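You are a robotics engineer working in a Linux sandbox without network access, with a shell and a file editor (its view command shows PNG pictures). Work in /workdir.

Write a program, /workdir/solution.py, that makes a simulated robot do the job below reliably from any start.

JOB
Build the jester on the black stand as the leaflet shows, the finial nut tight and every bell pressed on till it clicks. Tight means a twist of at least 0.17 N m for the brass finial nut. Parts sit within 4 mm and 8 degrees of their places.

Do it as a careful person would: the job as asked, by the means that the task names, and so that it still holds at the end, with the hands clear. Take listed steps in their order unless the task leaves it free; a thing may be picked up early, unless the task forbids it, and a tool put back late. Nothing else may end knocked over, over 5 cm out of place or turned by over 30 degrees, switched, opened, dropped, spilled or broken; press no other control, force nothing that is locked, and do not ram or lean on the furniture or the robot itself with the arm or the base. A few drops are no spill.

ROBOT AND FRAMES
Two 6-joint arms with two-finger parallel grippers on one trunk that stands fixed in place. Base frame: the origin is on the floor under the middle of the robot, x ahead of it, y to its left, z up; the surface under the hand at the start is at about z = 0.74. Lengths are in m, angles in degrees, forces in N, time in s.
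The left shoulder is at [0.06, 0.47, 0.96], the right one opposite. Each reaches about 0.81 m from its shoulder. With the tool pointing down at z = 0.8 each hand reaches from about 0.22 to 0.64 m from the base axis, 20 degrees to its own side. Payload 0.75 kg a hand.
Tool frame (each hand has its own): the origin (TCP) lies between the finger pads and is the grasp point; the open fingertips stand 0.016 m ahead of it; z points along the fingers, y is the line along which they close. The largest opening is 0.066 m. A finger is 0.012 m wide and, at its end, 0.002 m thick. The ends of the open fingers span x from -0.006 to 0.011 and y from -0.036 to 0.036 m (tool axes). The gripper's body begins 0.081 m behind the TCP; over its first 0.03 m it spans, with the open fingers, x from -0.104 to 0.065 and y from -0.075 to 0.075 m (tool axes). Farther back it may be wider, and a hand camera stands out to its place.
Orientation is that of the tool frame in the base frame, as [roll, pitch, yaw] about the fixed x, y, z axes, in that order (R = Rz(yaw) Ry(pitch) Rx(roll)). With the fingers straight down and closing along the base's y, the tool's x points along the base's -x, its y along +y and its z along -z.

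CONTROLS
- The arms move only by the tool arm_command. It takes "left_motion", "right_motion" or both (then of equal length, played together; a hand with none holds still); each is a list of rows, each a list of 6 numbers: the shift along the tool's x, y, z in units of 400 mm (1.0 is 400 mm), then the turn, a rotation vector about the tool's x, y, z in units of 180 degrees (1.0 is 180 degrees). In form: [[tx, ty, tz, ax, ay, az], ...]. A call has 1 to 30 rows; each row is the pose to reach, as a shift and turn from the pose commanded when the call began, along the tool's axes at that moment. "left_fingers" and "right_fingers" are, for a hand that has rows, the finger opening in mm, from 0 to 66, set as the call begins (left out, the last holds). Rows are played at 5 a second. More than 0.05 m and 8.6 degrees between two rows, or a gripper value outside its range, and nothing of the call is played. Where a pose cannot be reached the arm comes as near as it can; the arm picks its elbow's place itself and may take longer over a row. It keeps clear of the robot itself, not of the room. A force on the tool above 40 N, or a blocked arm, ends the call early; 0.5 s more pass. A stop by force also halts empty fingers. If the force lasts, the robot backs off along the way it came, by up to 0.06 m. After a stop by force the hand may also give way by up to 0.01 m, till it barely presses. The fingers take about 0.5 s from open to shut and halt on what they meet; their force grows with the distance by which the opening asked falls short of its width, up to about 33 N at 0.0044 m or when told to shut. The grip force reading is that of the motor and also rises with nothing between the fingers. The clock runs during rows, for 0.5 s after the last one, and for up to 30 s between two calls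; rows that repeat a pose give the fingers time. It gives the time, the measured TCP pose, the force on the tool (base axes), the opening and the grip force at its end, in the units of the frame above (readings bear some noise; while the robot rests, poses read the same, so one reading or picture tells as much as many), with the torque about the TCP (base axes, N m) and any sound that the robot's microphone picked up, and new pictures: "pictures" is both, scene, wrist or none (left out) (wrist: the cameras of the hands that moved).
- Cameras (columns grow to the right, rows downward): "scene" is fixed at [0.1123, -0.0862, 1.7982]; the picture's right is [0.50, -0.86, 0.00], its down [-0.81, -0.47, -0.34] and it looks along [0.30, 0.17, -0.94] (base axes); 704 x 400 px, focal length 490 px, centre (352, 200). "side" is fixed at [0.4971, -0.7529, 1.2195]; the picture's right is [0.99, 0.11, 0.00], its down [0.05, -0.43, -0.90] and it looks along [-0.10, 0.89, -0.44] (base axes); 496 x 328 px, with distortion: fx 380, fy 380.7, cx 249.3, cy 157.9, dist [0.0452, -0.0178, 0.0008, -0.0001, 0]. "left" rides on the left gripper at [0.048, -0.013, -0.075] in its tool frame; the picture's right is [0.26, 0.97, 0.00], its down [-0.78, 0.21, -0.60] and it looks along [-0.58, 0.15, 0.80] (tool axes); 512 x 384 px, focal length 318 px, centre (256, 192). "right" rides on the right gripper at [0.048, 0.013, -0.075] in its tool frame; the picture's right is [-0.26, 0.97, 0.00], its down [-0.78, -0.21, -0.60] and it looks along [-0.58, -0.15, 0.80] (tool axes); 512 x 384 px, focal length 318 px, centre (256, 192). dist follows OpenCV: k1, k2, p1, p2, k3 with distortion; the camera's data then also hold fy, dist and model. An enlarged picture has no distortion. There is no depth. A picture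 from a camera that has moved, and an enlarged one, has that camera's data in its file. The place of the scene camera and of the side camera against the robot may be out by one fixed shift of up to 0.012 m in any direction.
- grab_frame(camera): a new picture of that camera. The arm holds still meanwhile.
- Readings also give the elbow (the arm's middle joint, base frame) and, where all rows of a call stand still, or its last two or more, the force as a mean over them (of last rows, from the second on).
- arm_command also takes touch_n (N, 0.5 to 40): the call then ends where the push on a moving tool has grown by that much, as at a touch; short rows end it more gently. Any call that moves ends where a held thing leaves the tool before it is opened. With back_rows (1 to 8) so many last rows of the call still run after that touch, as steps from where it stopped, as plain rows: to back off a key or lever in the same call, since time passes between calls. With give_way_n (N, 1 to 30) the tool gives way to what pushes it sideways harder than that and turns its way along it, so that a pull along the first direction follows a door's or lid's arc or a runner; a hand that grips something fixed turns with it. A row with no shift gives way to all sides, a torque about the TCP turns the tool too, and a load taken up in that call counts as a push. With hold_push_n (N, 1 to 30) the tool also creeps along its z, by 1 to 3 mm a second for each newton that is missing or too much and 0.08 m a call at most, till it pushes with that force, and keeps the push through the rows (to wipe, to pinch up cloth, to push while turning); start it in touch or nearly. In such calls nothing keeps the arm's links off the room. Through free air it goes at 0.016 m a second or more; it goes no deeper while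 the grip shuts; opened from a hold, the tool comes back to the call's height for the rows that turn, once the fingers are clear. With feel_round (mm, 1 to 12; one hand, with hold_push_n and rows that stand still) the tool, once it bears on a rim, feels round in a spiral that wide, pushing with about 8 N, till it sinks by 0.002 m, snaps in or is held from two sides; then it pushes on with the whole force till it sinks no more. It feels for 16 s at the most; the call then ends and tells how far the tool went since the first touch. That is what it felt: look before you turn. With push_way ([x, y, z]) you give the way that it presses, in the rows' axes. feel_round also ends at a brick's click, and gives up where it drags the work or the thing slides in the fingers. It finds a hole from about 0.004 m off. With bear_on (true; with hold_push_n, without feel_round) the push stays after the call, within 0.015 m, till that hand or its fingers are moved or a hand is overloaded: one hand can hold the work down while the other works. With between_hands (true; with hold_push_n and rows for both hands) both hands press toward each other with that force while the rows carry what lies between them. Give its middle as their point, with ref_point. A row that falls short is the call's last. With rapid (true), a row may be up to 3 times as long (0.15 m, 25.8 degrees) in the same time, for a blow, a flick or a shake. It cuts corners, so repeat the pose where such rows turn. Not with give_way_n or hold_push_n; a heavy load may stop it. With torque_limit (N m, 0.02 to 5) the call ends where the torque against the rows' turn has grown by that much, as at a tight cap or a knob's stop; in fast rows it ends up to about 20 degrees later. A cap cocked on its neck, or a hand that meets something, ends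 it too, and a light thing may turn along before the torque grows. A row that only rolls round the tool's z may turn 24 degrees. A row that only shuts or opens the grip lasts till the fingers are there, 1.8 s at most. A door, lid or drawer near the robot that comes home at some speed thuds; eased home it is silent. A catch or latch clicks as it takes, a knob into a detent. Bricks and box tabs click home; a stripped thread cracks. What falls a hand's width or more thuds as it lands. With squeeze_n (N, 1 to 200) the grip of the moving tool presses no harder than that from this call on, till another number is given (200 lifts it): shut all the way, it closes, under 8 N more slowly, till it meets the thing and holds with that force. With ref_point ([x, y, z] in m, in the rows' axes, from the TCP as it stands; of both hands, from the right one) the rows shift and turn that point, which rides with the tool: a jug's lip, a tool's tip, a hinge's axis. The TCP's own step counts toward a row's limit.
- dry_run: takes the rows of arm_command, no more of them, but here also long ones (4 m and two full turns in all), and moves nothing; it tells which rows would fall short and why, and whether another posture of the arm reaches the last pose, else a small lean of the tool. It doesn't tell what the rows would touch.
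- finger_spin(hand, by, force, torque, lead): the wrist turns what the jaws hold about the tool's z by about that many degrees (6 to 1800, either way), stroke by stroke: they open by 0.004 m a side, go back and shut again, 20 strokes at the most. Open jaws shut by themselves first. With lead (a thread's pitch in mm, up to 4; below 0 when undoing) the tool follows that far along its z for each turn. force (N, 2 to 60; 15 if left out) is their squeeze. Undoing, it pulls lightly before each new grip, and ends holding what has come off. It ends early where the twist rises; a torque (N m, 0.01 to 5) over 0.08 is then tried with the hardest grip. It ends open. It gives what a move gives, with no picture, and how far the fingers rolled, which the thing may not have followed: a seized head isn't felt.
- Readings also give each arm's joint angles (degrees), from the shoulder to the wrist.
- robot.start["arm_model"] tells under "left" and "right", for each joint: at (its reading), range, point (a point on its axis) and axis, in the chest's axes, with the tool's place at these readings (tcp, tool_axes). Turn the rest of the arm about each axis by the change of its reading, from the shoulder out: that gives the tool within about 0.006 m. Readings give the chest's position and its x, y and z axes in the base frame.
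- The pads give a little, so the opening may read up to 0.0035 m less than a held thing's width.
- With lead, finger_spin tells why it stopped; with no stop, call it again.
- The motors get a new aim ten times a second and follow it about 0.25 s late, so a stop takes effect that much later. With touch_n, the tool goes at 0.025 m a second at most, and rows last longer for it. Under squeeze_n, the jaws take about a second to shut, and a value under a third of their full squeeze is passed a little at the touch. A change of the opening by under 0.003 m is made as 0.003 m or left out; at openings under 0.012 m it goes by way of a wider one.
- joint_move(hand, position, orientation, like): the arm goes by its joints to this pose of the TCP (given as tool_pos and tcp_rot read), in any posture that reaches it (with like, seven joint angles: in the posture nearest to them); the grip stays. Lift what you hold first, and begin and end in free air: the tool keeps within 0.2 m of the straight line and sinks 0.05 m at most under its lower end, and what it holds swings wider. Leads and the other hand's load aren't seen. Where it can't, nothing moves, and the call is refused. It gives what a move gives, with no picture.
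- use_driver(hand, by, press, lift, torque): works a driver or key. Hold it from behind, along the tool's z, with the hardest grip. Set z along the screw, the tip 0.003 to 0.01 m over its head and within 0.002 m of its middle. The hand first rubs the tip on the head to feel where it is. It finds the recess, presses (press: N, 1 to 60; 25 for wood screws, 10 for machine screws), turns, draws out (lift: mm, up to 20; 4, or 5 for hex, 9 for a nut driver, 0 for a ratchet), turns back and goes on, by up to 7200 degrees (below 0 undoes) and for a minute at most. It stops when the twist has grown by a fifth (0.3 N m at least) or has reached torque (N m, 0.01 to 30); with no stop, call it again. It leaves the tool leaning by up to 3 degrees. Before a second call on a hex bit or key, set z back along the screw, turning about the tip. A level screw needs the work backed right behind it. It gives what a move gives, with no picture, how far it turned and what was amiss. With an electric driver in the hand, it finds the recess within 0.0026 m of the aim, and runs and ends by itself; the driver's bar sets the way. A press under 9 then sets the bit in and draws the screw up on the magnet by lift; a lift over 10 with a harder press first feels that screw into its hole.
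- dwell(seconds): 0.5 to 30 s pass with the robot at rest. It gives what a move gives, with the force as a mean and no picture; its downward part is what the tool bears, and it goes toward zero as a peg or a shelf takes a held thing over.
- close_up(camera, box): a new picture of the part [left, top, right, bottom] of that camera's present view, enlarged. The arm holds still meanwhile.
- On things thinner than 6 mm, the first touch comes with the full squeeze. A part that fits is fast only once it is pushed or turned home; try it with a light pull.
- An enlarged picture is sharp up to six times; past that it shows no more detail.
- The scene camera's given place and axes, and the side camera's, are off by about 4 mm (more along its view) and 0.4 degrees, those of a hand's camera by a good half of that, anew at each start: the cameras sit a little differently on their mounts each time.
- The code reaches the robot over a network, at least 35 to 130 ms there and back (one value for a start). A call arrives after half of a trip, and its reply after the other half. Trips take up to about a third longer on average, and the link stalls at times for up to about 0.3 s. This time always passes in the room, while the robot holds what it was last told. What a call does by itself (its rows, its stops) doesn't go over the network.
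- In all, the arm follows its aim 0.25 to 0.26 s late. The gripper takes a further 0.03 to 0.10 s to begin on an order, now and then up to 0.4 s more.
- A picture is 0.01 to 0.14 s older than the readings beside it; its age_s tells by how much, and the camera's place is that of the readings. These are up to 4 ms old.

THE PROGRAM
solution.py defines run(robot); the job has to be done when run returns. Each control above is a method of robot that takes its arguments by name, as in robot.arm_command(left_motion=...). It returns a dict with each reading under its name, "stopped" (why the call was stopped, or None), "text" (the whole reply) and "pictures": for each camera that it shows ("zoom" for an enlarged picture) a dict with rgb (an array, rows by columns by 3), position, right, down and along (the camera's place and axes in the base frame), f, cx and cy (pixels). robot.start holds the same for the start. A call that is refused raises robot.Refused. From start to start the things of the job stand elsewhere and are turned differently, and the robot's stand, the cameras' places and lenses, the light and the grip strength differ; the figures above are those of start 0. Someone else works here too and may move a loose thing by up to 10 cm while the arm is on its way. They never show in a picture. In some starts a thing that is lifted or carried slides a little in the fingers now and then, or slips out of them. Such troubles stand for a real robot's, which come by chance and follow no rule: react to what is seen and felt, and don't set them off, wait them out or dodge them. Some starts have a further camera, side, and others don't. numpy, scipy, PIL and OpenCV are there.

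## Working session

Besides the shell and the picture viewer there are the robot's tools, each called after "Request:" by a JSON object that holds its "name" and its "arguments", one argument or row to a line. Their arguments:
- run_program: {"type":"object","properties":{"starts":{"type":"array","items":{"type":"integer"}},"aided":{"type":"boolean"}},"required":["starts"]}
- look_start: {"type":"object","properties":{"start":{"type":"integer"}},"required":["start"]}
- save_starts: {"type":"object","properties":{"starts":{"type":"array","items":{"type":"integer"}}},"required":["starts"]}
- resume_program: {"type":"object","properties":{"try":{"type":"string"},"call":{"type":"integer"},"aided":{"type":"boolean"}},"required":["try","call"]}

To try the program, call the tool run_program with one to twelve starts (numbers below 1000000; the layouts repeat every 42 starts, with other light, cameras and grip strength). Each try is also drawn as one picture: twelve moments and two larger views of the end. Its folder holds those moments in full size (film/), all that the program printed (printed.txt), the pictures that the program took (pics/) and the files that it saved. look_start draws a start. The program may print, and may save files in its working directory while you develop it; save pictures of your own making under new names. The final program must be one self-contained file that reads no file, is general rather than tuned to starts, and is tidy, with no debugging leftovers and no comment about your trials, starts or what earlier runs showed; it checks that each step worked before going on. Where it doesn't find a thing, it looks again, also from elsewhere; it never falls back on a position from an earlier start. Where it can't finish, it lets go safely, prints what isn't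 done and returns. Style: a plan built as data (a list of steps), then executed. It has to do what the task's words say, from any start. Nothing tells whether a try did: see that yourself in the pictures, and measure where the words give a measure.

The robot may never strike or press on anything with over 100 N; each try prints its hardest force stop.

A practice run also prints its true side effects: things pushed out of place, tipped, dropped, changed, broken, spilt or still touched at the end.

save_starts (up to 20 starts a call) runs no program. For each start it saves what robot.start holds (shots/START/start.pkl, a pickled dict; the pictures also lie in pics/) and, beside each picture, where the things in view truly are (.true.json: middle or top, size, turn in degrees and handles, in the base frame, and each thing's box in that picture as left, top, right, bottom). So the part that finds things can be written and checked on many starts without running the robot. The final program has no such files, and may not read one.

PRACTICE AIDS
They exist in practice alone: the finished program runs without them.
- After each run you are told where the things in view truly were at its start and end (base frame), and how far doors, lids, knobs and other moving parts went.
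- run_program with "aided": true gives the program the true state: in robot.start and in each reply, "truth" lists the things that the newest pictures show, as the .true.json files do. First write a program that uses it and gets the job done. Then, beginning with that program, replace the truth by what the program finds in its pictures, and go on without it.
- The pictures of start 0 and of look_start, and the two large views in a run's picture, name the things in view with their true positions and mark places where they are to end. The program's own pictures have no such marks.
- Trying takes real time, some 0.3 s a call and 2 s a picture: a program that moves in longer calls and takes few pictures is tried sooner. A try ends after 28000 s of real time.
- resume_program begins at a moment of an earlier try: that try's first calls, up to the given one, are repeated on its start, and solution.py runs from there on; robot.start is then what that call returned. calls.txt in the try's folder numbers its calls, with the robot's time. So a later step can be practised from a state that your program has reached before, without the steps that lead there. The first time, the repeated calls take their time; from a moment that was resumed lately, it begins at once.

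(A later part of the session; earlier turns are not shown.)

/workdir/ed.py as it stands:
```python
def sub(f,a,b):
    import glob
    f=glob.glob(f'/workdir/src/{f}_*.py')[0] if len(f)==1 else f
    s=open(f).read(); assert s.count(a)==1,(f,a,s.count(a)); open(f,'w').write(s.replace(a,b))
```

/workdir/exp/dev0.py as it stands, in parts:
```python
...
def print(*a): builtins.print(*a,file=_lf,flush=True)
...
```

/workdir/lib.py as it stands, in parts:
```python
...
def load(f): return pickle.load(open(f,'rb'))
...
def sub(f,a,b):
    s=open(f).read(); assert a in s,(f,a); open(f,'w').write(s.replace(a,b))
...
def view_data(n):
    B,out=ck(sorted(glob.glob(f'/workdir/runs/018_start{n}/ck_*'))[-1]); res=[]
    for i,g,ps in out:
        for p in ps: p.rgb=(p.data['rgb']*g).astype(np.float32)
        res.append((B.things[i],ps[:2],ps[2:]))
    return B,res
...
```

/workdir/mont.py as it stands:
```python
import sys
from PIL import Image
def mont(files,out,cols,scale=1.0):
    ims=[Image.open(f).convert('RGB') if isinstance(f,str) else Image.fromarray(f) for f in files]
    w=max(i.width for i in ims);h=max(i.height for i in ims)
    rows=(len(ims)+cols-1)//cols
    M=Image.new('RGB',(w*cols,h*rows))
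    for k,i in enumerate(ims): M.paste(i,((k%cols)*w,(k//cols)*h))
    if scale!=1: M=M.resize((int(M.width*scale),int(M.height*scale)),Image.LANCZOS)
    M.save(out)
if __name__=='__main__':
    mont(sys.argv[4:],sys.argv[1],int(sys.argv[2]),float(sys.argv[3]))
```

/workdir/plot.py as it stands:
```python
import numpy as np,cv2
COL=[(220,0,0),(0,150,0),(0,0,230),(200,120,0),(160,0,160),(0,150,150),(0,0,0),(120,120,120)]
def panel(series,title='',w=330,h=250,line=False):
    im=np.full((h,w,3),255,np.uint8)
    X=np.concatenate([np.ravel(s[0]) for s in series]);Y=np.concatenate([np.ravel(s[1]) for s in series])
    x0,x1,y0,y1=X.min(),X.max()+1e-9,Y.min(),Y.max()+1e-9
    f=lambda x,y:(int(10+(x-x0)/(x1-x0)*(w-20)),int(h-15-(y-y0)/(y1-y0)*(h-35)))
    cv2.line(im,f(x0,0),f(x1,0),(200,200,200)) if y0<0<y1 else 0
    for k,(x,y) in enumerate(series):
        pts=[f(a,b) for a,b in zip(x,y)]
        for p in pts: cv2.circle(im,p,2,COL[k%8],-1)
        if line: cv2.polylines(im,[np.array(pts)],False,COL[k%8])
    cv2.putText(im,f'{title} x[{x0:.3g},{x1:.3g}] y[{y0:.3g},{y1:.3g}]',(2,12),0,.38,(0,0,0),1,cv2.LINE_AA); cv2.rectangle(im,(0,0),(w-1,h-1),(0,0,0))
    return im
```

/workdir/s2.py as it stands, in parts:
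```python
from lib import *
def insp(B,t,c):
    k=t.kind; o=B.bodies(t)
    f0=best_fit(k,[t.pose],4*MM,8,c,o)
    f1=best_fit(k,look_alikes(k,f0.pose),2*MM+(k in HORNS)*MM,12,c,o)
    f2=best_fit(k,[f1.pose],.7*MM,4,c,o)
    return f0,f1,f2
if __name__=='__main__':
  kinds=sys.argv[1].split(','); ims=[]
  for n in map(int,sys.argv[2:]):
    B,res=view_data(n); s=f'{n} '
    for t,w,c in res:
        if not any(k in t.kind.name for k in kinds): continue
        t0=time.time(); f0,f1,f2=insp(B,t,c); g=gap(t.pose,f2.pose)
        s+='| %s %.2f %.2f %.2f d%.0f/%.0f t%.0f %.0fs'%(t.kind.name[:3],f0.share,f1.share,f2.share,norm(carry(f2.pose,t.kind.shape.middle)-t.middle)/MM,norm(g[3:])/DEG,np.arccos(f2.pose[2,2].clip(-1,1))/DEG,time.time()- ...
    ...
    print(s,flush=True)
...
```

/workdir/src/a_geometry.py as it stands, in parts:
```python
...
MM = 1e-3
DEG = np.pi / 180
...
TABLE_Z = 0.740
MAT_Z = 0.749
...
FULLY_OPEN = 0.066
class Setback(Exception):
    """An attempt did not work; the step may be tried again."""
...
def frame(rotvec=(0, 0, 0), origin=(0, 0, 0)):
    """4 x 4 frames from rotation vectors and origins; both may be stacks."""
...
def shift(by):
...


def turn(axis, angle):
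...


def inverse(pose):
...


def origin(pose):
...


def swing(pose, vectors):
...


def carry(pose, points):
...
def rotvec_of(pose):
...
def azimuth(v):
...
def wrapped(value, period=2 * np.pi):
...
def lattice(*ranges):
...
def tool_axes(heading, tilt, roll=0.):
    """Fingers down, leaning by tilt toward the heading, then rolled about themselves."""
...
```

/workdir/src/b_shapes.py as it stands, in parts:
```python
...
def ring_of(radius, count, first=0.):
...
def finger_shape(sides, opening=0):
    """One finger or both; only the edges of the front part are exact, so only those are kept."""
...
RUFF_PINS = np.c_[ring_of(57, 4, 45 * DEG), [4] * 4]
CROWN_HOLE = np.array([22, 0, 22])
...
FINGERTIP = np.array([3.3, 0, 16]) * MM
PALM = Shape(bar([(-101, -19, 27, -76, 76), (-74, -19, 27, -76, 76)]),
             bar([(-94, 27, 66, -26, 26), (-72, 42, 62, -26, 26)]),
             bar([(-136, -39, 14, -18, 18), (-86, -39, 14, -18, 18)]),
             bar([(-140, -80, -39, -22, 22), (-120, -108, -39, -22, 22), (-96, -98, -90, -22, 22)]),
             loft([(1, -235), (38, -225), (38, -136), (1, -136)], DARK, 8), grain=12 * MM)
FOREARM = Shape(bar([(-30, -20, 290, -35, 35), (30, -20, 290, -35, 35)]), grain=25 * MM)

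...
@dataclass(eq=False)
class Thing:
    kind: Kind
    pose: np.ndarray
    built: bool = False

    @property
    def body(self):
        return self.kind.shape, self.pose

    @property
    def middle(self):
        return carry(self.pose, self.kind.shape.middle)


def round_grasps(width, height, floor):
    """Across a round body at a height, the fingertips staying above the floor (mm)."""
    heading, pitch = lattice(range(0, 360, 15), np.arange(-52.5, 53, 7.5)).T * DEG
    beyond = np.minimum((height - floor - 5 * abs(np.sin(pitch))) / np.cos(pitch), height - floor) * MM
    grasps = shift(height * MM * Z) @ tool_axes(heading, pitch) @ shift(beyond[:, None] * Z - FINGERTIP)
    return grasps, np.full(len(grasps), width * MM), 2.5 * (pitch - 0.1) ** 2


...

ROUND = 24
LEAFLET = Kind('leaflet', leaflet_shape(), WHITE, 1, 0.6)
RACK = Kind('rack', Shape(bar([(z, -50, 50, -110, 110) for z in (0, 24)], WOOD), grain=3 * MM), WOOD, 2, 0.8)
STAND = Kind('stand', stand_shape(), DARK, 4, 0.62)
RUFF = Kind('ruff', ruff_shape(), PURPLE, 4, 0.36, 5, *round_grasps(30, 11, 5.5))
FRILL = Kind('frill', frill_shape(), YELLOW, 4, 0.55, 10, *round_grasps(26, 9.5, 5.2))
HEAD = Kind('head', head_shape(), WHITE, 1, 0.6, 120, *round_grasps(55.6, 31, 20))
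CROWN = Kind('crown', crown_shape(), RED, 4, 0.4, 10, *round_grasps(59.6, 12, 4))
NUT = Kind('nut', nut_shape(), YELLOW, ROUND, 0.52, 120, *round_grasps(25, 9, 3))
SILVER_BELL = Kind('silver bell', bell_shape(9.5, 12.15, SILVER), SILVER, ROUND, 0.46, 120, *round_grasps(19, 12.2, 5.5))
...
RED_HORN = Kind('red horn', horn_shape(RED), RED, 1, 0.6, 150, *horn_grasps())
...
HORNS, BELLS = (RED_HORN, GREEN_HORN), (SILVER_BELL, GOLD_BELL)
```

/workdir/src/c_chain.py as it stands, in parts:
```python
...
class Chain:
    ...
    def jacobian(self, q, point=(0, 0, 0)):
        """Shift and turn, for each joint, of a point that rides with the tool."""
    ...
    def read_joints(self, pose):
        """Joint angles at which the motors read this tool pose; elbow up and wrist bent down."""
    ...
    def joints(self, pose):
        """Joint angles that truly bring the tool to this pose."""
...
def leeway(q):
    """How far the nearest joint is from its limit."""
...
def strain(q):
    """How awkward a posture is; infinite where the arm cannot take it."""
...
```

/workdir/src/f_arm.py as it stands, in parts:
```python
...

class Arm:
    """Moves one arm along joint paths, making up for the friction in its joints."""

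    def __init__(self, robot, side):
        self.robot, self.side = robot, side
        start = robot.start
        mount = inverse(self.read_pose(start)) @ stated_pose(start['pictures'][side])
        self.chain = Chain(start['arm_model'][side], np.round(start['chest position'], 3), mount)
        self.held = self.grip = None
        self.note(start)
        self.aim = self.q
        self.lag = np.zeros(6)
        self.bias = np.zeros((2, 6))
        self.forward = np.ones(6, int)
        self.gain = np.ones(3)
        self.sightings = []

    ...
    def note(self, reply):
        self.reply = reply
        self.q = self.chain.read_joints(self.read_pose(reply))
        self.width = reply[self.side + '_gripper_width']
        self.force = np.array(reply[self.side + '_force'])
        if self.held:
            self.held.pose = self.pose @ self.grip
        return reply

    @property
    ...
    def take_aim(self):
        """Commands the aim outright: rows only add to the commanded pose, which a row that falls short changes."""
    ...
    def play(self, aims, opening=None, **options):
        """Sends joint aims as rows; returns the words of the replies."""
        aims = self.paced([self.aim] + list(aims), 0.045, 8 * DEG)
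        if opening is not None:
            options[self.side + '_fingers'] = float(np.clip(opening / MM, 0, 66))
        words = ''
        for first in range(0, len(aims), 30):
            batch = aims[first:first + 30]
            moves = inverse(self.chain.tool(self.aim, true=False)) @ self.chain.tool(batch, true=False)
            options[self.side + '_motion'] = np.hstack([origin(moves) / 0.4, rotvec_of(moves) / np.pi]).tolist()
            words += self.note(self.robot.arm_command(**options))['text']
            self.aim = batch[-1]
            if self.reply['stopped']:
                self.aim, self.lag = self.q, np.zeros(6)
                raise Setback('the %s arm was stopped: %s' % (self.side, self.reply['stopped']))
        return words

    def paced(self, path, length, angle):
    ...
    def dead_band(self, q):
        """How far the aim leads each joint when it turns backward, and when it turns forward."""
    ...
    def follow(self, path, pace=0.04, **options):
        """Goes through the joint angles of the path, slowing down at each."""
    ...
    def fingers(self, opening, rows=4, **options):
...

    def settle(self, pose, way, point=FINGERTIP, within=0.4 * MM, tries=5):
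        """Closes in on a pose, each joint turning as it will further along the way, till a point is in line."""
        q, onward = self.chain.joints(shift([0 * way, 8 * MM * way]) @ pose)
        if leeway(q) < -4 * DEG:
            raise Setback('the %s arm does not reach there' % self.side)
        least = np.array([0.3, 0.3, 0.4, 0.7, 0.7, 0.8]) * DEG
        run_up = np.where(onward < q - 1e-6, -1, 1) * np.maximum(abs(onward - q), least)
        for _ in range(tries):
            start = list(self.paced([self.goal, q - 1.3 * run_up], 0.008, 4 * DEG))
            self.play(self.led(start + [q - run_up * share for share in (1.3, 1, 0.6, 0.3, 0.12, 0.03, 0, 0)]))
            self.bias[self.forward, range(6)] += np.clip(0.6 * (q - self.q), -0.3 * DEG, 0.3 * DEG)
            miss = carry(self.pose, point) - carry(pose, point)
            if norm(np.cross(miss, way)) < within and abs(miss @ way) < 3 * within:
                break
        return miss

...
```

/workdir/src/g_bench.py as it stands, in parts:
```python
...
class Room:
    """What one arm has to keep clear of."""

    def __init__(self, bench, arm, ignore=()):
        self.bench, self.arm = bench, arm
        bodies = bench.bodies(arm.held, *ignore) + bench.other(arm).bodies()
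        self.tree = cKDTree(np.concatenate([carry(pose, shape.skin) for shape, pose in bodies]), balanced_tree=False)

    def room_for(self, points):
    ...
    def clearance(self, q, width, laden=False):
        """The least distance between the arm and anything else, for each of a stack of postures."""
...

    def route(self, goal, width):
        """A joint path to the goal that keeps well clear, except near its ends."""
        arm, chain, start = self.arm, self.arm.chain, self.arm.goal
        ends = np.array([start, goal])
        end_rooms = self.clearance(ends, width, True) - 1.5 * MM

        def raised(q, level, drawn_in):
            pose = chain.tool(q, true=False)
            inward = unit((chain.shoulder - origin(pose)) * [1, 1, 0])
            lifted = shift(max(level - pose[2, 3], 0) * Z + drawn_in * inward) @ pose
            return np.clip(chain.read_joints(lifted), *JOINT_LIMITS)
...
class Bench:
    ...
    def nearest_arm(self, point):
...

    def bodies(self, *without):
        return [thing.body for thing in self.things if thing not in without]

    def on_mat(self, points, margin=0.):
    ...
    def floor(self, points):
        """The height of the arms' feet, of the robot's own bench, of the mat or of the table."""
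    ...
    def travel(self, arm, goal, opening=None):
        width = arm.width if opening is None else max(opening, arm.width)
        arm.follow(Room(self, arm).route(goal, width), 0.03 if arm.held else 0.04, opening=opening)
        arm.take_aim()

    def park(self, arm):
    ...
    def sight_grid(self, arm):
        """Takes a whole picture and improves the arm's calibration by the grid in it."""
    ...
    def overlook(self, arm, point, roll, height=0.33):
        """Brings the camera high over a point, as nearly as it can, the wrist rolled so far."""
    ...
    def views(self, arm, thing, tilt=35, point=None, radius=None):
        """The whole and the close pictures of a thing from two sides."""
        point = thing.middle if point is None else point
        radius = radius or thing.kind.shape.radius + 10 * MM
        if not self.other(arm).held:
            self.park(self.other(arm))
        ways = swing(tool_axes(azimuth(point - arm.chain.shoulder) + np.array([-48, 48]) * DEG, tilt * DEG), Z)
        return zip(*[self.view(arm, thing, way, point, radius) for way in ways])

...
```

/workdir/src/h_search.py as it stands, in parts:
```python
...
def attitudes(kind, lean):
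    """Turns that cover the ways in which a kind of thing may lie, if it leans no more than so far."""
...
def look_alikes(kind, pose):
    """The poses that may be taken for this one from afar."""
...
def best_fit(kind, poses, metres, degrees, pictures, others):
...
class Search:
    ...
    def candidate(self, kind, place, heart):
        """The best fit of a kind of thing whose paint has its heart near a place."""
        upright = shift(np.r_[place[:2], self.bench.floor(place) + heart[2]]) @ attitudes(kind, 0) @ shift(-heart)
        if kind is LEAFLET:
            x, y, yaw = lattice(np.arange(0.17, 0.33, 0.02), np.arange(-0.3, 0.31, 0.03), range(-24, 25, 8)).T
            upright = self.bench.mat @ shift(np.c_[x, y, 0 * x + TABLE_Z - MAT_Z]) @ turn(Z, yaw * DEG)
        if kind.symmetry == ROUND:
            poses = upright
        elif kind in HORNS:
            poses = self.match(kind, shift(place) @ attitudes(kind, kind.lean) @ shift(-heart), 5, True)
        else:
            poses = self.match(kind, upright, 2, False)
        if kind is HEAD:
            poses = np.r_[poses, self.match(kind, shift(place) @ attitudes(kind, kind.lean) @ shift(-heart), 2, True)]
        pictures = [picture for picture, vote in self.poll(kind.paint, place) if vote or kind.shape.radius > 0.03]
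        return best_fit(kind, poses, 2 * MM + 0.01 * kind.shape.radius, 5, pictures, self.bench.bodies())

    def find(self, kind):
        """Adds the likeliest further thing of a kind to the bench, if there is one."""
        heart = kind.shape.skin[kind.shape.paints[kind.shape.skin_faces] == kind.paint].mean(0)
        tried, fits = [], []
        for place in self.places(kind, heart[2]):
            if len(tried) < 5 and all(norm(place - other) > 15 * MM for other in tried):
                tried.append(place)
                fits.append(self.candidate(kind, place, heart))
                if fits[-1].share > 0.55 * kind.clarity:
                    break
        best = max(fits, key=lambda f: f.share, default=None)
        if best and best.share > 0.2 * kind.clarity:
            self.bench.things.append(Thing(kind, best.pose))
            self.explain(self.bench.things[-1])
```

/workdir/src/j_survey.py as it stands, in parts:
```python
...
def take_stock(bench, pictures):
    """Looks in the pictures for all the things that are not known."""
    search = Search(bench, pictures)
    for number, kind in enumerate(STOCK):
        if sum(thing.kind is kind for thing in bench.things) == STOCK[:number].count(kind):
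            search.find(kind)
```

```bash
cd /workdir && python3 - <<'E'
from ed import sub
sub('b','''    pose: np.ndarray
    built: bool = False
''','''    pose: np.ndarray
    host: 'Thing' = None
''')
sub('b','''class Thing:
''','''class Thing:
    """host: the thing on which it has been fitted."""
''')
sub('b','''def round_grasps(width, height, floor):
    """Across a round body at a height, the fingertips staying above the floor (mm)."""
    heading, pitch = lattice(range(0, 360, 15), np.arange(-52.5, 53, 7.5)).T * DEG
    beyond = np.minimum((height - floor - 5 * abs(np.sin(pitch))) / np.cos(pitch), height - floor) * MM
    grasps = shift(height * MM * Z) @ tool_axes(heading, pitch) @ shift(beyond[:, None] * Z - FINGERTIP)
    return grasps, np.full(len(grasps), width * MM), 2.5 * (pitch - 0.1) ** 2
''','''def round_grasps(width, height, floor, headings=range(0, 360, 15)):
    """Across a round body at a height, the fingertips staying above the floor (mm); from the side for a fallen one."""
    heading, pitch = lattice(headings, np.r_[np.arange(-52.5, 53, 7.5), -125, -100, -75, 75, 100, 125]).T * DEG
    beyond = np.minimum((height - floor - 5 * abs(np.sin(pitch))) / np.cos(pitch), height - floor)
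    beyond = np.where(abs(pitch) < 1, beyond, 0.6 * (height - floor)) * MM
    grasps = shift(height * MM * Z) @ tool_axes(heading, pitch) @ shift(beyond[:, None] * Z - FINGERTIP)
    return grasps, np.full(len(grasps), width * MM), np.minimum(2.5 * (pitch - 0.1) ** 2, 4)
''')
sub('b','*round_grasps(55.6, 31, 20))','*round_grasps(55.6, 31, 20, CLEAR_OF_NOSE))')
sub('b','ROUND = 24\n','ROUND = 24\nCLEAR_OF_NOSE = [*range(0, 91, 15), *range(180, 271, 15)]\n')
sub('b','''FOREARM = Shape''','''HAND = np.r_[finger_shape((1, -1), 16).skin, finger_shape((1, -1), 30).skin, PALM.skin]
FOREARM = Shape''')
sub('f','''class Arm:
''','''STIFFNESS = np.array([160, 250, 230, 75, 75, 10])


class Arm:
''')
sub('f','''"""Sends joint aims as rows; returns the words of the replies."""''','''"""Sends joint aims as rows."""''')
sub('f','''        words = ''
''','')
sub('f','''            words += self.note(self.robot.arm_command(**options))['text']
''','''            self.note(self.robot.arm_command(**options))
''')
sub('f','''        return words
''','')
sub('f','''        if self.held:
            self.held.pose = self.pose @ self.grip
        return reply
''','''        self.heard += str(reply.get('heard', ''))
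        if self.held:
            self.held.pose = self.pose @ self.grip
''')
sub('f','''        self.held = self.grip = None
''','''        self.held = self.grip = None
        self.heard = ''
''')
sub('f','''    def settle(self''','''    def exert(self, q, point, wrench):
        """Aims so far beyond a posture that a point of the tool, if held there, exerts this force and torque."""
        self.lag = self.dead_band(q)[self.forward, range(6)] + wrench @ self.chain.jacobian(q, point) / STIFFNESS
        self.play([q + self.lag] * 3)

    def ease(self):
        """Stops pushing and stays where it is."""
        self.lag = self.dead_band(self.q).mean(0)
        self.play([self.q + self.lag] * 2)

    def settle(self''')
sub('g','''    def __init__(self, bench, arm, ignore=()):
        self.bench, self.arm = bench, arm
        bodies = bench.bodies(arm.held, *ignore) + bench.other(arm).bodies()
''','''    def __init__(self, bench, arm, bodies=None):
        self.bench, self.arm = bench, arm
        bodies = bodies or bench.bodies(arm.held) + bench.other(arm).bodies()
''')
sub('g','''    def route(self, goal, width):''','''    def route(self, goal):''')
sub('g','''arm, chain, start = self.arm, self.arm.chain, self.arm.goal''','''arm, chain, start, width = self.arm, self.arm.chain, self.arm.goal, self.arm.width''')
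sub('g','''        width = arm.width if opening is None else max(opening, arm.width)
        arm.follow(Room(self, arm).route(goal, width), 0.03 if arm.held else 0.04, opening=opening)
        arm.take_aim()
''','''        arm.follow(Room(self, arm).route(goal), 0.03 if arm.held else 0.04)
        if opening and abs(opening - arm.width) > 3 * MM:
            arm.fingers(opening)
        arm.take_aim()

    def make_way_for(self, arm):
        if not self.other(arm).held:
            self.park(self.other(arm))
''')
sub('g','''        if not self.other(arm).held:
            self.park(self.other(arm))
        ways =''','''        self.make_way_for(arm)
        ways =''')
sub('g','''    def bodies(self, *without):''','''    def those(self, kind):
        return [thing for thing in self.things if thing.kind is kind]

    def move(self, thing, pose):
        """Notes a thing's new pose; what is fitted on it goes along."""
        for other in self.things:
            if other.host is thing:
                self.move(other, pose @ inverse(thing.pose) @ other.pose)
        thing.pose = pose

    def bodies(self, *without):''')
sub('h','2 * MM + 0.01 * kind.shape.radius, 5','3.5 * MM, 5')
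sub('h','''        best = max(fits, key=lambda f: f.share, default=None)
        if best and best.share > 0.2 * kind.clarity:''','''        best = max(fits, key=lambda f: f.share, default=None)
        if best and best.share > 0.25 * kind.clarity:''')
sub('h','''                if fits[-1].share > 0.55''','''                for phantom in self.bench.phantoms:
                    if phantom.kind is kind and norm(origin(phantom.pose - fits[-1].pose)) < 12 * MM:
                        fits[-1].share *= 0.7
                if fits[-1].share > 0.55''')
sub('j','''sum(thing.kind is kind for thing in bench.things)''','''len(bench.those(kind))''')
E
cat >> src/j_survey.py <<'E'


def look_for(bench, kind):
    """Looks round the place where a kind of thing was last missed, then ever wider, till a loose one is known."""
    missed = [thing.middle for thing in bench.phantoms if thing.kind is kind]
    rounds = [missed[-1] + np.c_[ring_of(0.06, 4), [0] * 4]] if missed else []
    rounds += [carry(bench.mat, lattice(xs, ys, [0])) for xs, ys in
               (([-0.07, 0.12], np.linspace(-0.4, 0.4, 6)), ([-0.1, 0.05, 0.2], np.linspace(-0.52, 0.48, 7)))]
    for points in rounds:
        pictures = []
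        for number, point in enumerate(sorted(points, key=lambda point: point[1])):
            arm = bench.nearest_arm(point)
            bench.make_way_for(arm)
            bench.overlook(arm, np.r_[point[:2], MAT_Z], wrapped(2.2 * number, 5.2))
            pictures.append(bench.sight_grid(arm))
        take_stock(bench, pictures)
        if any(not thing.host for thing in bench.those(kind)):
            return
    raise Setback('no %s is in sight' % kind.name)


def inspect(bench, thing):
    """Finds out from close by just how a loose thing lies; forgets it if it is not there."""
    kind, arm, supposed = thing.kind, bench.nearest_arm(thing.middle), thing.pose
    for _ in range(3):
        before, others = thing.middle, bench.bodies(thing)
        _, pictures = bench.views(arm, thing)
        seen = best_fit(kind, [thing.pose], 4 * MM, 8, pictures, others)
        for _ in range(1 + (kind in HORNS)):
            seen = best_fit(kind, look_alikes(kind, seen.pose), 2.5 * MM, 12, pictures, others)
        if seen.share < 0.25 * kind.clarity:
            break
        thing.pose = seen.pose
        if seen.share > 0.62 * kind.clarity and norm(thing.middle - before) < 6 * MM:
            return
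    bench.things.remove(thing)
    bench.phantoms.append(Thing(kind, supposed))
    raise Setback('the %s is not where it was' % kind.name)
E
cat > src/i_handling.py <<'E'


# ---------------------------------------------------------------- choosing grasps

LIFT = 0.03
STAND_OFF = 0.045
DETOUR = 3.


def spread_for(width):
    return min(width + 12 * MM, FULLY_OPEN)


def backed(pose, distance):
    return pose @ shift(-np.multiply.outer(distance, Z))


def spins(count):
    return turn(Z, np.arange(count) * 2 * np.pi / count)


def cheapest(options):
    return min(options, key=lambda option: option[0])


def rough_strain(arm, tools):
    """The strain of a stack of tool poses, quickly reckoned; infinite where the hand would be in the table."""
    corners = PALM.quads[:, 0]
    lowest = (tools[..., 2, :3] @ corners.T).min(-1) + tools[..., 2, 3]
    return np.where(lowest > TABLE_Z + 8 * MM, strain(arm.chain.read_joints(tools)), np.inf)


class Holds:
    """How well an arm can hold a thing by each grasp, or as it does now, at any of some poses and lifted from there."""

    def __init__(self, bench, arm, thing, poses, rise):
        self.arm, self.rise, self.room = arm, rise, Room(bench, arm, bench.bodies(thing))
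        self.poses = np.reshape(poses, (-1, 4, 4))
        self.grasps, self.widths = thing.kind.grasps, thing.kind.widths
        if arm.held is thing:
            self.grasps, self.widths = inverse(arm.grip)[None], [arm.width]
        tools = self.poses[:, None] @ self.grasps
        self.strains = (rough_strain(arm, tools) + rough_strain(arm, shift(rise * Z) @ tools)) / 2
        self.costs = self.strains.min(0)
        self.cramps = {}

    def cramp(self, tool, width):
        """The cost of the nearness of other things to the hand; infinite if it would touch them."""
        lifts = shift(np.linspace(0, self.rise, int(self.rise / 0.015) + 2)[:, None] * Z) @ tool
        q = self.arm.chain.joints(np.r_[backed(tool, np.array([0, 0.01, 0.025, STAND_OFF])), lifts])
        room = self.room.clearance(q[:4], spread_for(width)).min() if leeway(q).min() > 0 else 0
        if room > 0.8 * MM:
            room = min(room, self.room.clearance(q[4:], width).min())
        return 2.5 * MM / room if room > 0.8 * MM else np.inf

    def best(self, k):
        """The least cost of holding by one grasp, and the pose for it."""
        best = np.inf, None
        for n in np.argsort(self.strains[:, k]):
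            if self.strains[n, k] + 0.2 >= best[0]:
                break
            tool = self.poses[n] @ self.grasps[k]
            key = tuple(np.round(tool.ravel(), 4))
            if key not in self.cramps:
                self.cramps[key] = self.cramp(tool, self.widths[k])
            best = cheapest([best, (self.strains[n, k] + self.cramps[key], self.poses[n])])
        return best


def best_grasp(costs, *holds, patience=300):
    """The cost and number of the grasp that suits all the holds best."""
    least = costs + sum(hold.costs for hold in holds)
    best = np.inf, None
    for k in np.argsort(least)[:patience]:
        cost = least[k]
        if cost + 0.3 >= best[0]:
            break
        for hold in holds:
            cost = cost + hold.best(k)[0] - hold.costs[k] if cost < best[0] else np.inf
        best = cheapest([best, (cost, k)])
    return best


class Meeting:
    """How well a thing held by each grasp can be passed in the air to the hand that is to seat it."""

    def __init__(self, bench, thing, puts):
        self.bench, self.thing, self.puts = bench, thing, puts
        self.taker, self.giver = puts.arm, bench.other(puts.arm)
        kind = thing.kind
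        self.grasps = inverse(self.giver.grip)[None] if self.giver.held is thing else kind.grasps
        places = lattice([bench.mat[0, 3] - 0.12], [-0.09, 0, 0.07], [MAT_Z + 0.11])
        self.poses = (shift(places)[:, None] @ attitudes(kind, 90) @ shift(-kind.shape.middle)).reshape(-1, 4, 4)
        self.takes = []
        for k in np.argsort(kind.costs + puts.costs)[:500]:
            cost = kind.costs[k] + puts.best(k)[0] if len(self.takes) < 60 else np.inf
            if cost < np.inf:
                self.takes.append((cost + rough_strain(self.taker, self.poses @ kind.grasps[k]), k))
        self.costs = np.full(len(self.grasps), min((costs.min() for costs, _ in self.takes), default=np.inf) + 1.5)

    def best(self, given):
        """The least cost for one grasp of the giver's, the thing's pose at the meeting, and the taker's grasp."""
        kind, grasp = self.thing.kind, self.grasps[given]
        hand, strains = cKDTree(carry(grasp, HAND)), rough_strain(self.giver, self.poses @ grasp)
        options = []
        for costs, k in self.takes:
            if norm(carry(grasp, FINGERTIP) - carry(kind.grasps[k], FINGERTIP)) > 15 * MM:
                apart = hand.query(carry(kind.grasps[k], HAND), distance_upper_bound=0.02)[0].min()
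                if apart > 5 * MM:
                    totals = costs + strains + 8 * MM / apart
                    options += [(totals[n], self.poses[n], k) for n in np.argsort(totals)[:4] if totals[n] < np.inf]
        for cost, pose, k in sorted(options, key=lambda option: option[0])[:12]:
            giving = self.giver.chain.joints(backed(pose @ grasp, np.array([0, STAND_OFF])))
            taking = self.taker.chain.joints(backed(pose @ kind.grasps[k], np.array([0, STAND_OFF])))
            others, offered = self.bench.bodies(self.thing), self.giver.bodies(giving[0], 0.03)
            if (min(leeway(giving).min(), leeway(taking).min()) > 0
                    and Room(self.bench, self.giver, others).clearance(giving, 0.03).min() > 0.02
                    and self.puts.room.room_for(carry(pose, kind.shape.skin)) > 0.02
                    and Room(self.bench, self.taker, others + offered[2:]).clearance(taking, 0.03).min() > 0.02):
                return cost, pose, k
        return np.inf, None, None


def resting_poses(bench, thing, arms):
    """Ways to set a thing down where the mat is free and the arms reach it: as it should stand, and as it lay."""
    shape = thing.kind.shape
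    spots = carry(bench.mat, lattice(np.arange(-0.15, 0.151, 0.015), np.arange(-0.39, 0.391, 0.015), [0]))
    taken = cKDTree(np.concatenate([carry(pose, other.skin)[:, :2] for other, pose in bench.bodies(thing)]))
    room = (taken.query(spots[:, :2])[0] - shape.radius) * bench.on_mat(spots, 0.025 + shape.radius / 2)
    costs = 0.05 / np.clip(room, 1e-6, 0.08) + sum((norm(spots - arm.chain.shoulder, axis=1) / 0.6) ** 6 for arm in arms)
    spot = spots[costs.argmin()]

    def set_down(turns):
        low = swing(turns, shape.skin)[..., 2].min(-1)
        return shift(spot - swing(turns, shape.middle) * [1, 1, 0] - low[:, None] * Z) @ turns

    if thing.kind in HORNS:
        return [set_down(np.concatenate([spins(ROUND) @ turn(X, side * np.pi / 2) for side in (1, -1)]))]
    toward = azimuth(arms[-1].chain.shoulder - spot) - azimuth(thing.lay[:3, 2])
    return [set_down(spins(ROUND))] + [set_down(turn(Z, toward + np.arange(-far, far + 1, 15) * DEG)
                                                @ frame(rotvec_of(thing.lay))) for far in (30, 90, 180)]
E
python3 - <<'E'
from ed import sub
sub('b','''"""host: the thing on which it has been fitted."""''','''"""host: the thing on which it has been fitted; lay: its pose when it was last picked up."""''')
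sub('b','''    host: 'Thing' = None
''','''    host: 'Thing' = None
    lay: np.ndarray = None
''')
E
cat > p1.py <<'E'
from lib import *
from s2 import insp
def scene(n):
    f=f'v/scene{n}.pkl'
    B,res=view_data(n); B.things=list(B.things)
    if not os.path.exists(f):
        for t,w,c in res:
            s=insp(B,t,c)[2]
            if s.share>.25: t.pose=s.pose
        pickle.dump([t.pose for t in B.things],open(f,'wb'))
    for t,p in zip(B.things,load(f)): t.pose=p; t.host=None
    return B
def opts(B,t,seats,rise):
    k=t.kind; t0=time.time()
    P={a:Holds(B,a,t,t.pose,LIFT) for a in B.arms}; Q={a:Holds(B,a,t,seats,rise) for a in B.arms}
    s=' '.join(n+' %.1f/%.1f'%tuple(best_grasp(k.costs,*[h[a] for h in H])[0] for a in B.arms) for n,H in (('pick',[P]),('put',[Q]),('both',[P,Q])))+' %.0fs'%(time.time()-t0)
    if k in HORNS:
        t0=time.time(); s+=' meet %.1f/%.1f'%tuple(best_grasp(k.costs,P[B.other(a)],Meeting(B,t,Q[a]),patience=150)[0] for a in B.arms)+' %.0fs'%(time.time()-t0)
    return s
if __name__=='__main__':
  for n in map(int,sys.argv[1:]):
    B=scene(n); S=B.those(STAND)[0]; print(n,[norm((origin(S.pose)-a.chain.shoulder)[:2]).round(2) for a in B.arms])
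    for k,z in ((RUFF,38),(FRILL,54),(HEAD,67),(CROWN,123),(NUT,145)): B.those(k)[0].pose=S.pose@shift(z*MM*Z)
    for t,p in zip(B.those(SILVER_BELL),RUFF_PINS): t.pose=S.pose@shift((p+38*Z)*MM)
    seats=S.pose@spins(4)@shift((CROWN_HOLE+123*Z)*MM); far=-norm(origin(seats)-B.arms[0].chain.shoulder,axis=1)
    for j in np.argsort(far):
        t=B.those(HORNS[j%2])[j//2]; print('  ',j,opts(B,t,seats[j],.03),flush=True); t.pose=seats[j]
E
python3 p1.py 1 2 7 & python3 p1.py 9 12 16 19 > v/o.txt; wait; cat v/o.txt
```

```text
1 [np.float64(0.67), np.float64(0.62)]
   3 pick inf/1.7 put 0.8/1.0 both inf/4.3 3s meet 5.4/inf 5s
   0 pick inf/4.5 put 0.8/0.9 both inf/inf 9s meet inf/inf 3s
   2 pick inf/3.0 put 1.1/1.1 both inf/inf 2s meet 8.3/inf 5s
   1 pick inf/4.6 put 1.3/1.0 both inf/inf 2s meet inf/inf 7s
2 [np.float64(0.61), np.float64(0.72)]
   2 pick inf/inf put 0.5/1.2 both inf/inf 0s meet inf/inf 3s
   3 pick inf/1.8 put 0.9/1.5 both inf/inf 1s meet 4.9/inf 7s
   1 pick inf/inf put 1.0/2.0 both inf/inf 1s meet inf/inf 4s
   0 pick inf/inf put 1.1/1.2 both inf/inf 1s meet inf/inf 4s
7 [np.float64(0.54), np.float64(0.7)]
   0 pick 1.5/0.7 put 0.5/1.1 both 2.2/1.8 1s meet 5.2/4.7 29s
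   1 pick inf/inf put 0.9/1.2 both inf/inf 3s meet inf/inf 7s
   3 pick inf/inf put 0.9/1.6 both inf/inf 5s meet inf/inf 3s
   2 pick inf/inf put 0.8/1.1 both inf/inf 1s meet inf/inf 6s
9 [np.float64(0.59), np.float64(0.69)]
   0 pick inf/3.6 put 0.6/0.9 both inf/inf 5s meet inf/inf 3s
   3 pick inf/2.2 put 0.7/1.3 both inf/inf 3s meet 5.0/inf 4s
   1 pick inf/inf put 0.9/1.2 both inf/inf 4s meet inf/inf 6s
   2 pick inf/1.9 put 1.1/1.2 both inf/6.7 3s meet 4.7/inf 6s
12 [np.float64(0.56), np.float64(0.69)]
   2 pick inf/3.4 put 0.5/1.1 both inf/inf 4s meet 5.6/inf 5s
   3 pick inf/2.3 put 0.9/1.0 both inf/inf 2s meet inf/inf 10s
   1 pick inf/1.0 put 0.9/1.6 both inf/inf 1s meet 3.5/inf 12s
   0 pick inf/inf put 0.9/1.1 both inf/inf 3s meet inf/inf 8s
16 [np.float64(0.49), np.float64(0.76)]
   2 pick inf/inf put 0.5/1.4 both inf/inf 3s meet inf/inf 2s
   3 pick inf/0.9 put 1.0/inf both inf/inf 0s meet 5.6/inf 10s
   1 pick inf/2.8 put 0.8/1.9 both inf/inf 2s meet 6.6/inf 5s
   0 pick inf/inf put 0.7/1.9 both inf/inf 2s meet inf/inf 3s
19 [np.float64(0.53), np.float64(0.68)]
   3 pick inf/inf put 0.6/0.8 both inf/inf 1s meet inf/inf 4s
   2 pick 2.8/inf put 0.7/1.3 both inf/inf 3s meet inf/6.4 5s
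   0 pick inf/inf put 0.8/1.1 both inf/inf 4s meet inf/inf 5s
   1 pick inf/3.7 put 0.9/1.2 both inf/inf 3s meet 6.3/inf 5s
```

```bash
cd /workdir && cat > p2.py <<'E'
from p1 import *
print(len(RED_HORN.grasps))
for n in map(int,sys.argv[1:]):
    B=scene(n)
    for t in [t for t in B.things if t.kind in HORNS]:
        a=B.nearest_arm(t.middle); k=t.kind; H=Holds(B,a,t,t.pose,LIFT); ok=np.nonzero(H.costs<np.inf)[0]; ok=ok[np.argsort((H.costs+k.costs)[ok])]
        s='%d %s d %.3f reach %d'%(n,k.name[:3],norm((t.middle-a.chain.shoulder)[:2]),len(ok))
        if len(ok):
            T=t.pose@k.grasps[ok]; q=a.chain.joints(T); fl=[];cl=[];cn=[]
            for j,g in enumerate(ok):
                pts=np.concatenate([carry(p,sh.skin) for sh,p in a.bodies(q[j],spread_for(k.widths[g]))[:2]]); fl.append((pts[:,2]-B.floor(pts)).min())
                cl.append(H.room.clearance(q[j],spread_for(k.widths[g])) if fl[-1]>0 else -1); cn.append(H.room.clearance(q[j],k.widths[g]+5*MM) if fl[-1]>-2*MM else -1)
            fl,cl,cn=map(np.array,(fl,cl,cn)); ex=leeway(q)>0
            s+=' exact %d floor %d clear %d narrow %d first %s bestcl %.1f'%(ex.sum(),(ex&(fl>.8*MM)).sum(),(ex&(cl>.8*MM)).sum(),(ex&(cn>.8*MM)).sum(),np.nonzero(ex&(cl>.8*MM))[0][:1],cl[ex].max(initial=-1)/MM)
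            s+=' full %d'%sum(H.best(g)[0]<np.inf for g in ok[ex&(cl>.8*MM)])
        print(s,flush=True)
E
python3 p2.py 1 2 7 & python3 p2.py 9 12 16 19 > v/o.txt; wait; cat v/o.txt
```

```text
3052
1 red d 0.578 reach 350 exact 337 floor 192 clear 8 narrow 12 first [13] bestcl 1.9 full 4
1 gre d 0.615 reach 161 exact 159 floor 3 clear 3 narrow 10 first [67] bestcl 0.9 full 3
1 red d 0.666 reach 59 exact 52 floor 5 clear 0 narrow 0 first [] bestcl 0.3 full 0
1 gre d 0.644 reach 194 exact 181 floor 87 clear 7 narrow 10 first [1] bestcl 3.7 full 7
2 red d 0.707 reach 38 exact 36 floor 0 clear 0 narrow 0 first [] bestcl -1000.0 full 0
2 gre d 0.705 reach 35 exact 33 floor 0 clear 0 narrow 0 first [] bestcl -1000.0 full 0
2 red d 0.741 reach 0
2 gre d 0.519 reach 317 exact 317 floor 54 clear 54 narrow 76 first [0] bestcl 2.6 full 54
7 red d 0.616 reach 473 exact 473 floor 473 clear 396 narrow 396 first [0] bestcl 30.0 full 392
7 gre d 0.676 reach 82 exact 80 floor 0 clear 0 narrow 0 first [] bestcl -7.0 full 0
7 red d 0.692 reach 35 exact 26 floor 5 clear 0 narrow 0 first [] bestcl -0.4 full 0
7 gre d 0.602 reach 207 exact 207 floor 13 clear 0 narrow 1 first [] bestcl 0.8 full 0
3052
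9 red d 0.611 reach 184 exact 182 floor 15 clear 2 narrow 9 first [19] bestcl 1.2 full 2
9 gre d 0.646 reach 126 exact 125 floor 10 clear 0 narrow 0 first [] bestcl 0.6 full 0
9 red d 0.452 reach 373 exact 370 floor 55 clear 54 narrow 84 first [0] bestcl 2.4 full 54
9 gre d 0.562 reach 257 exact 255 floor 57 clear 54 narrow 65 first [5] bestcl 5.9 full 52
12 red d 0.680 reach 66 exact 63 floor 7 clear 0 narrow 1 first [] bestcl 0.5 full 0
12 gre d 0.528 reach 627 exact 610 floor 610 clear 313 narrow 347 first [0] bestcl 16.0 full 282
12 red d 0.621 reach 155 exact 144 floor 2 clear 2 narrow 10 first [137] bestcl 4.0 full 2
12 gre d 0.580 reach 253 exact 249 floor 26 clear 24 narrow 22 first [21] bestcl 3.4 full 18
16 red d 0.654 reach 109 exact 80 floor 7 clear 1 narrow 1 first [66] bestcl 0.8 full 0
16 gre d 0.602 reach 169 exact 147 floor 10 clear 6 narrow 11 first [3] bestcl 1.4 full 6
16 red d 0.661 reach 114 exact 113 floor 15 clear 3 narrow 9 first [30] bestcl 1.3 full 1
16 gre d 0.560 reach 312 exact 284 floor 249 clear 220 narrow 234 first [0] bestcl 12.1 full 219
19 red d 0.620 reach 126 exact 124 floor 22 clear 14 narrow 17 first [8] bestcl 2.3 full 14
19 gre d 0.565 reach 264 exact 258 floor 27 clear 6 narrow 11 first [29] bestcl 1.2 full 4
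19 red d 0.597 reach 209 exact 206 floor 27 clear 27 narrow 30 first [6] bestcl 2.0 full 27
19 gre d 0.699 reach 47 exact 44 floor 0 clear 0 narrow 0 first [] bestcl -1000.0 full 0
```

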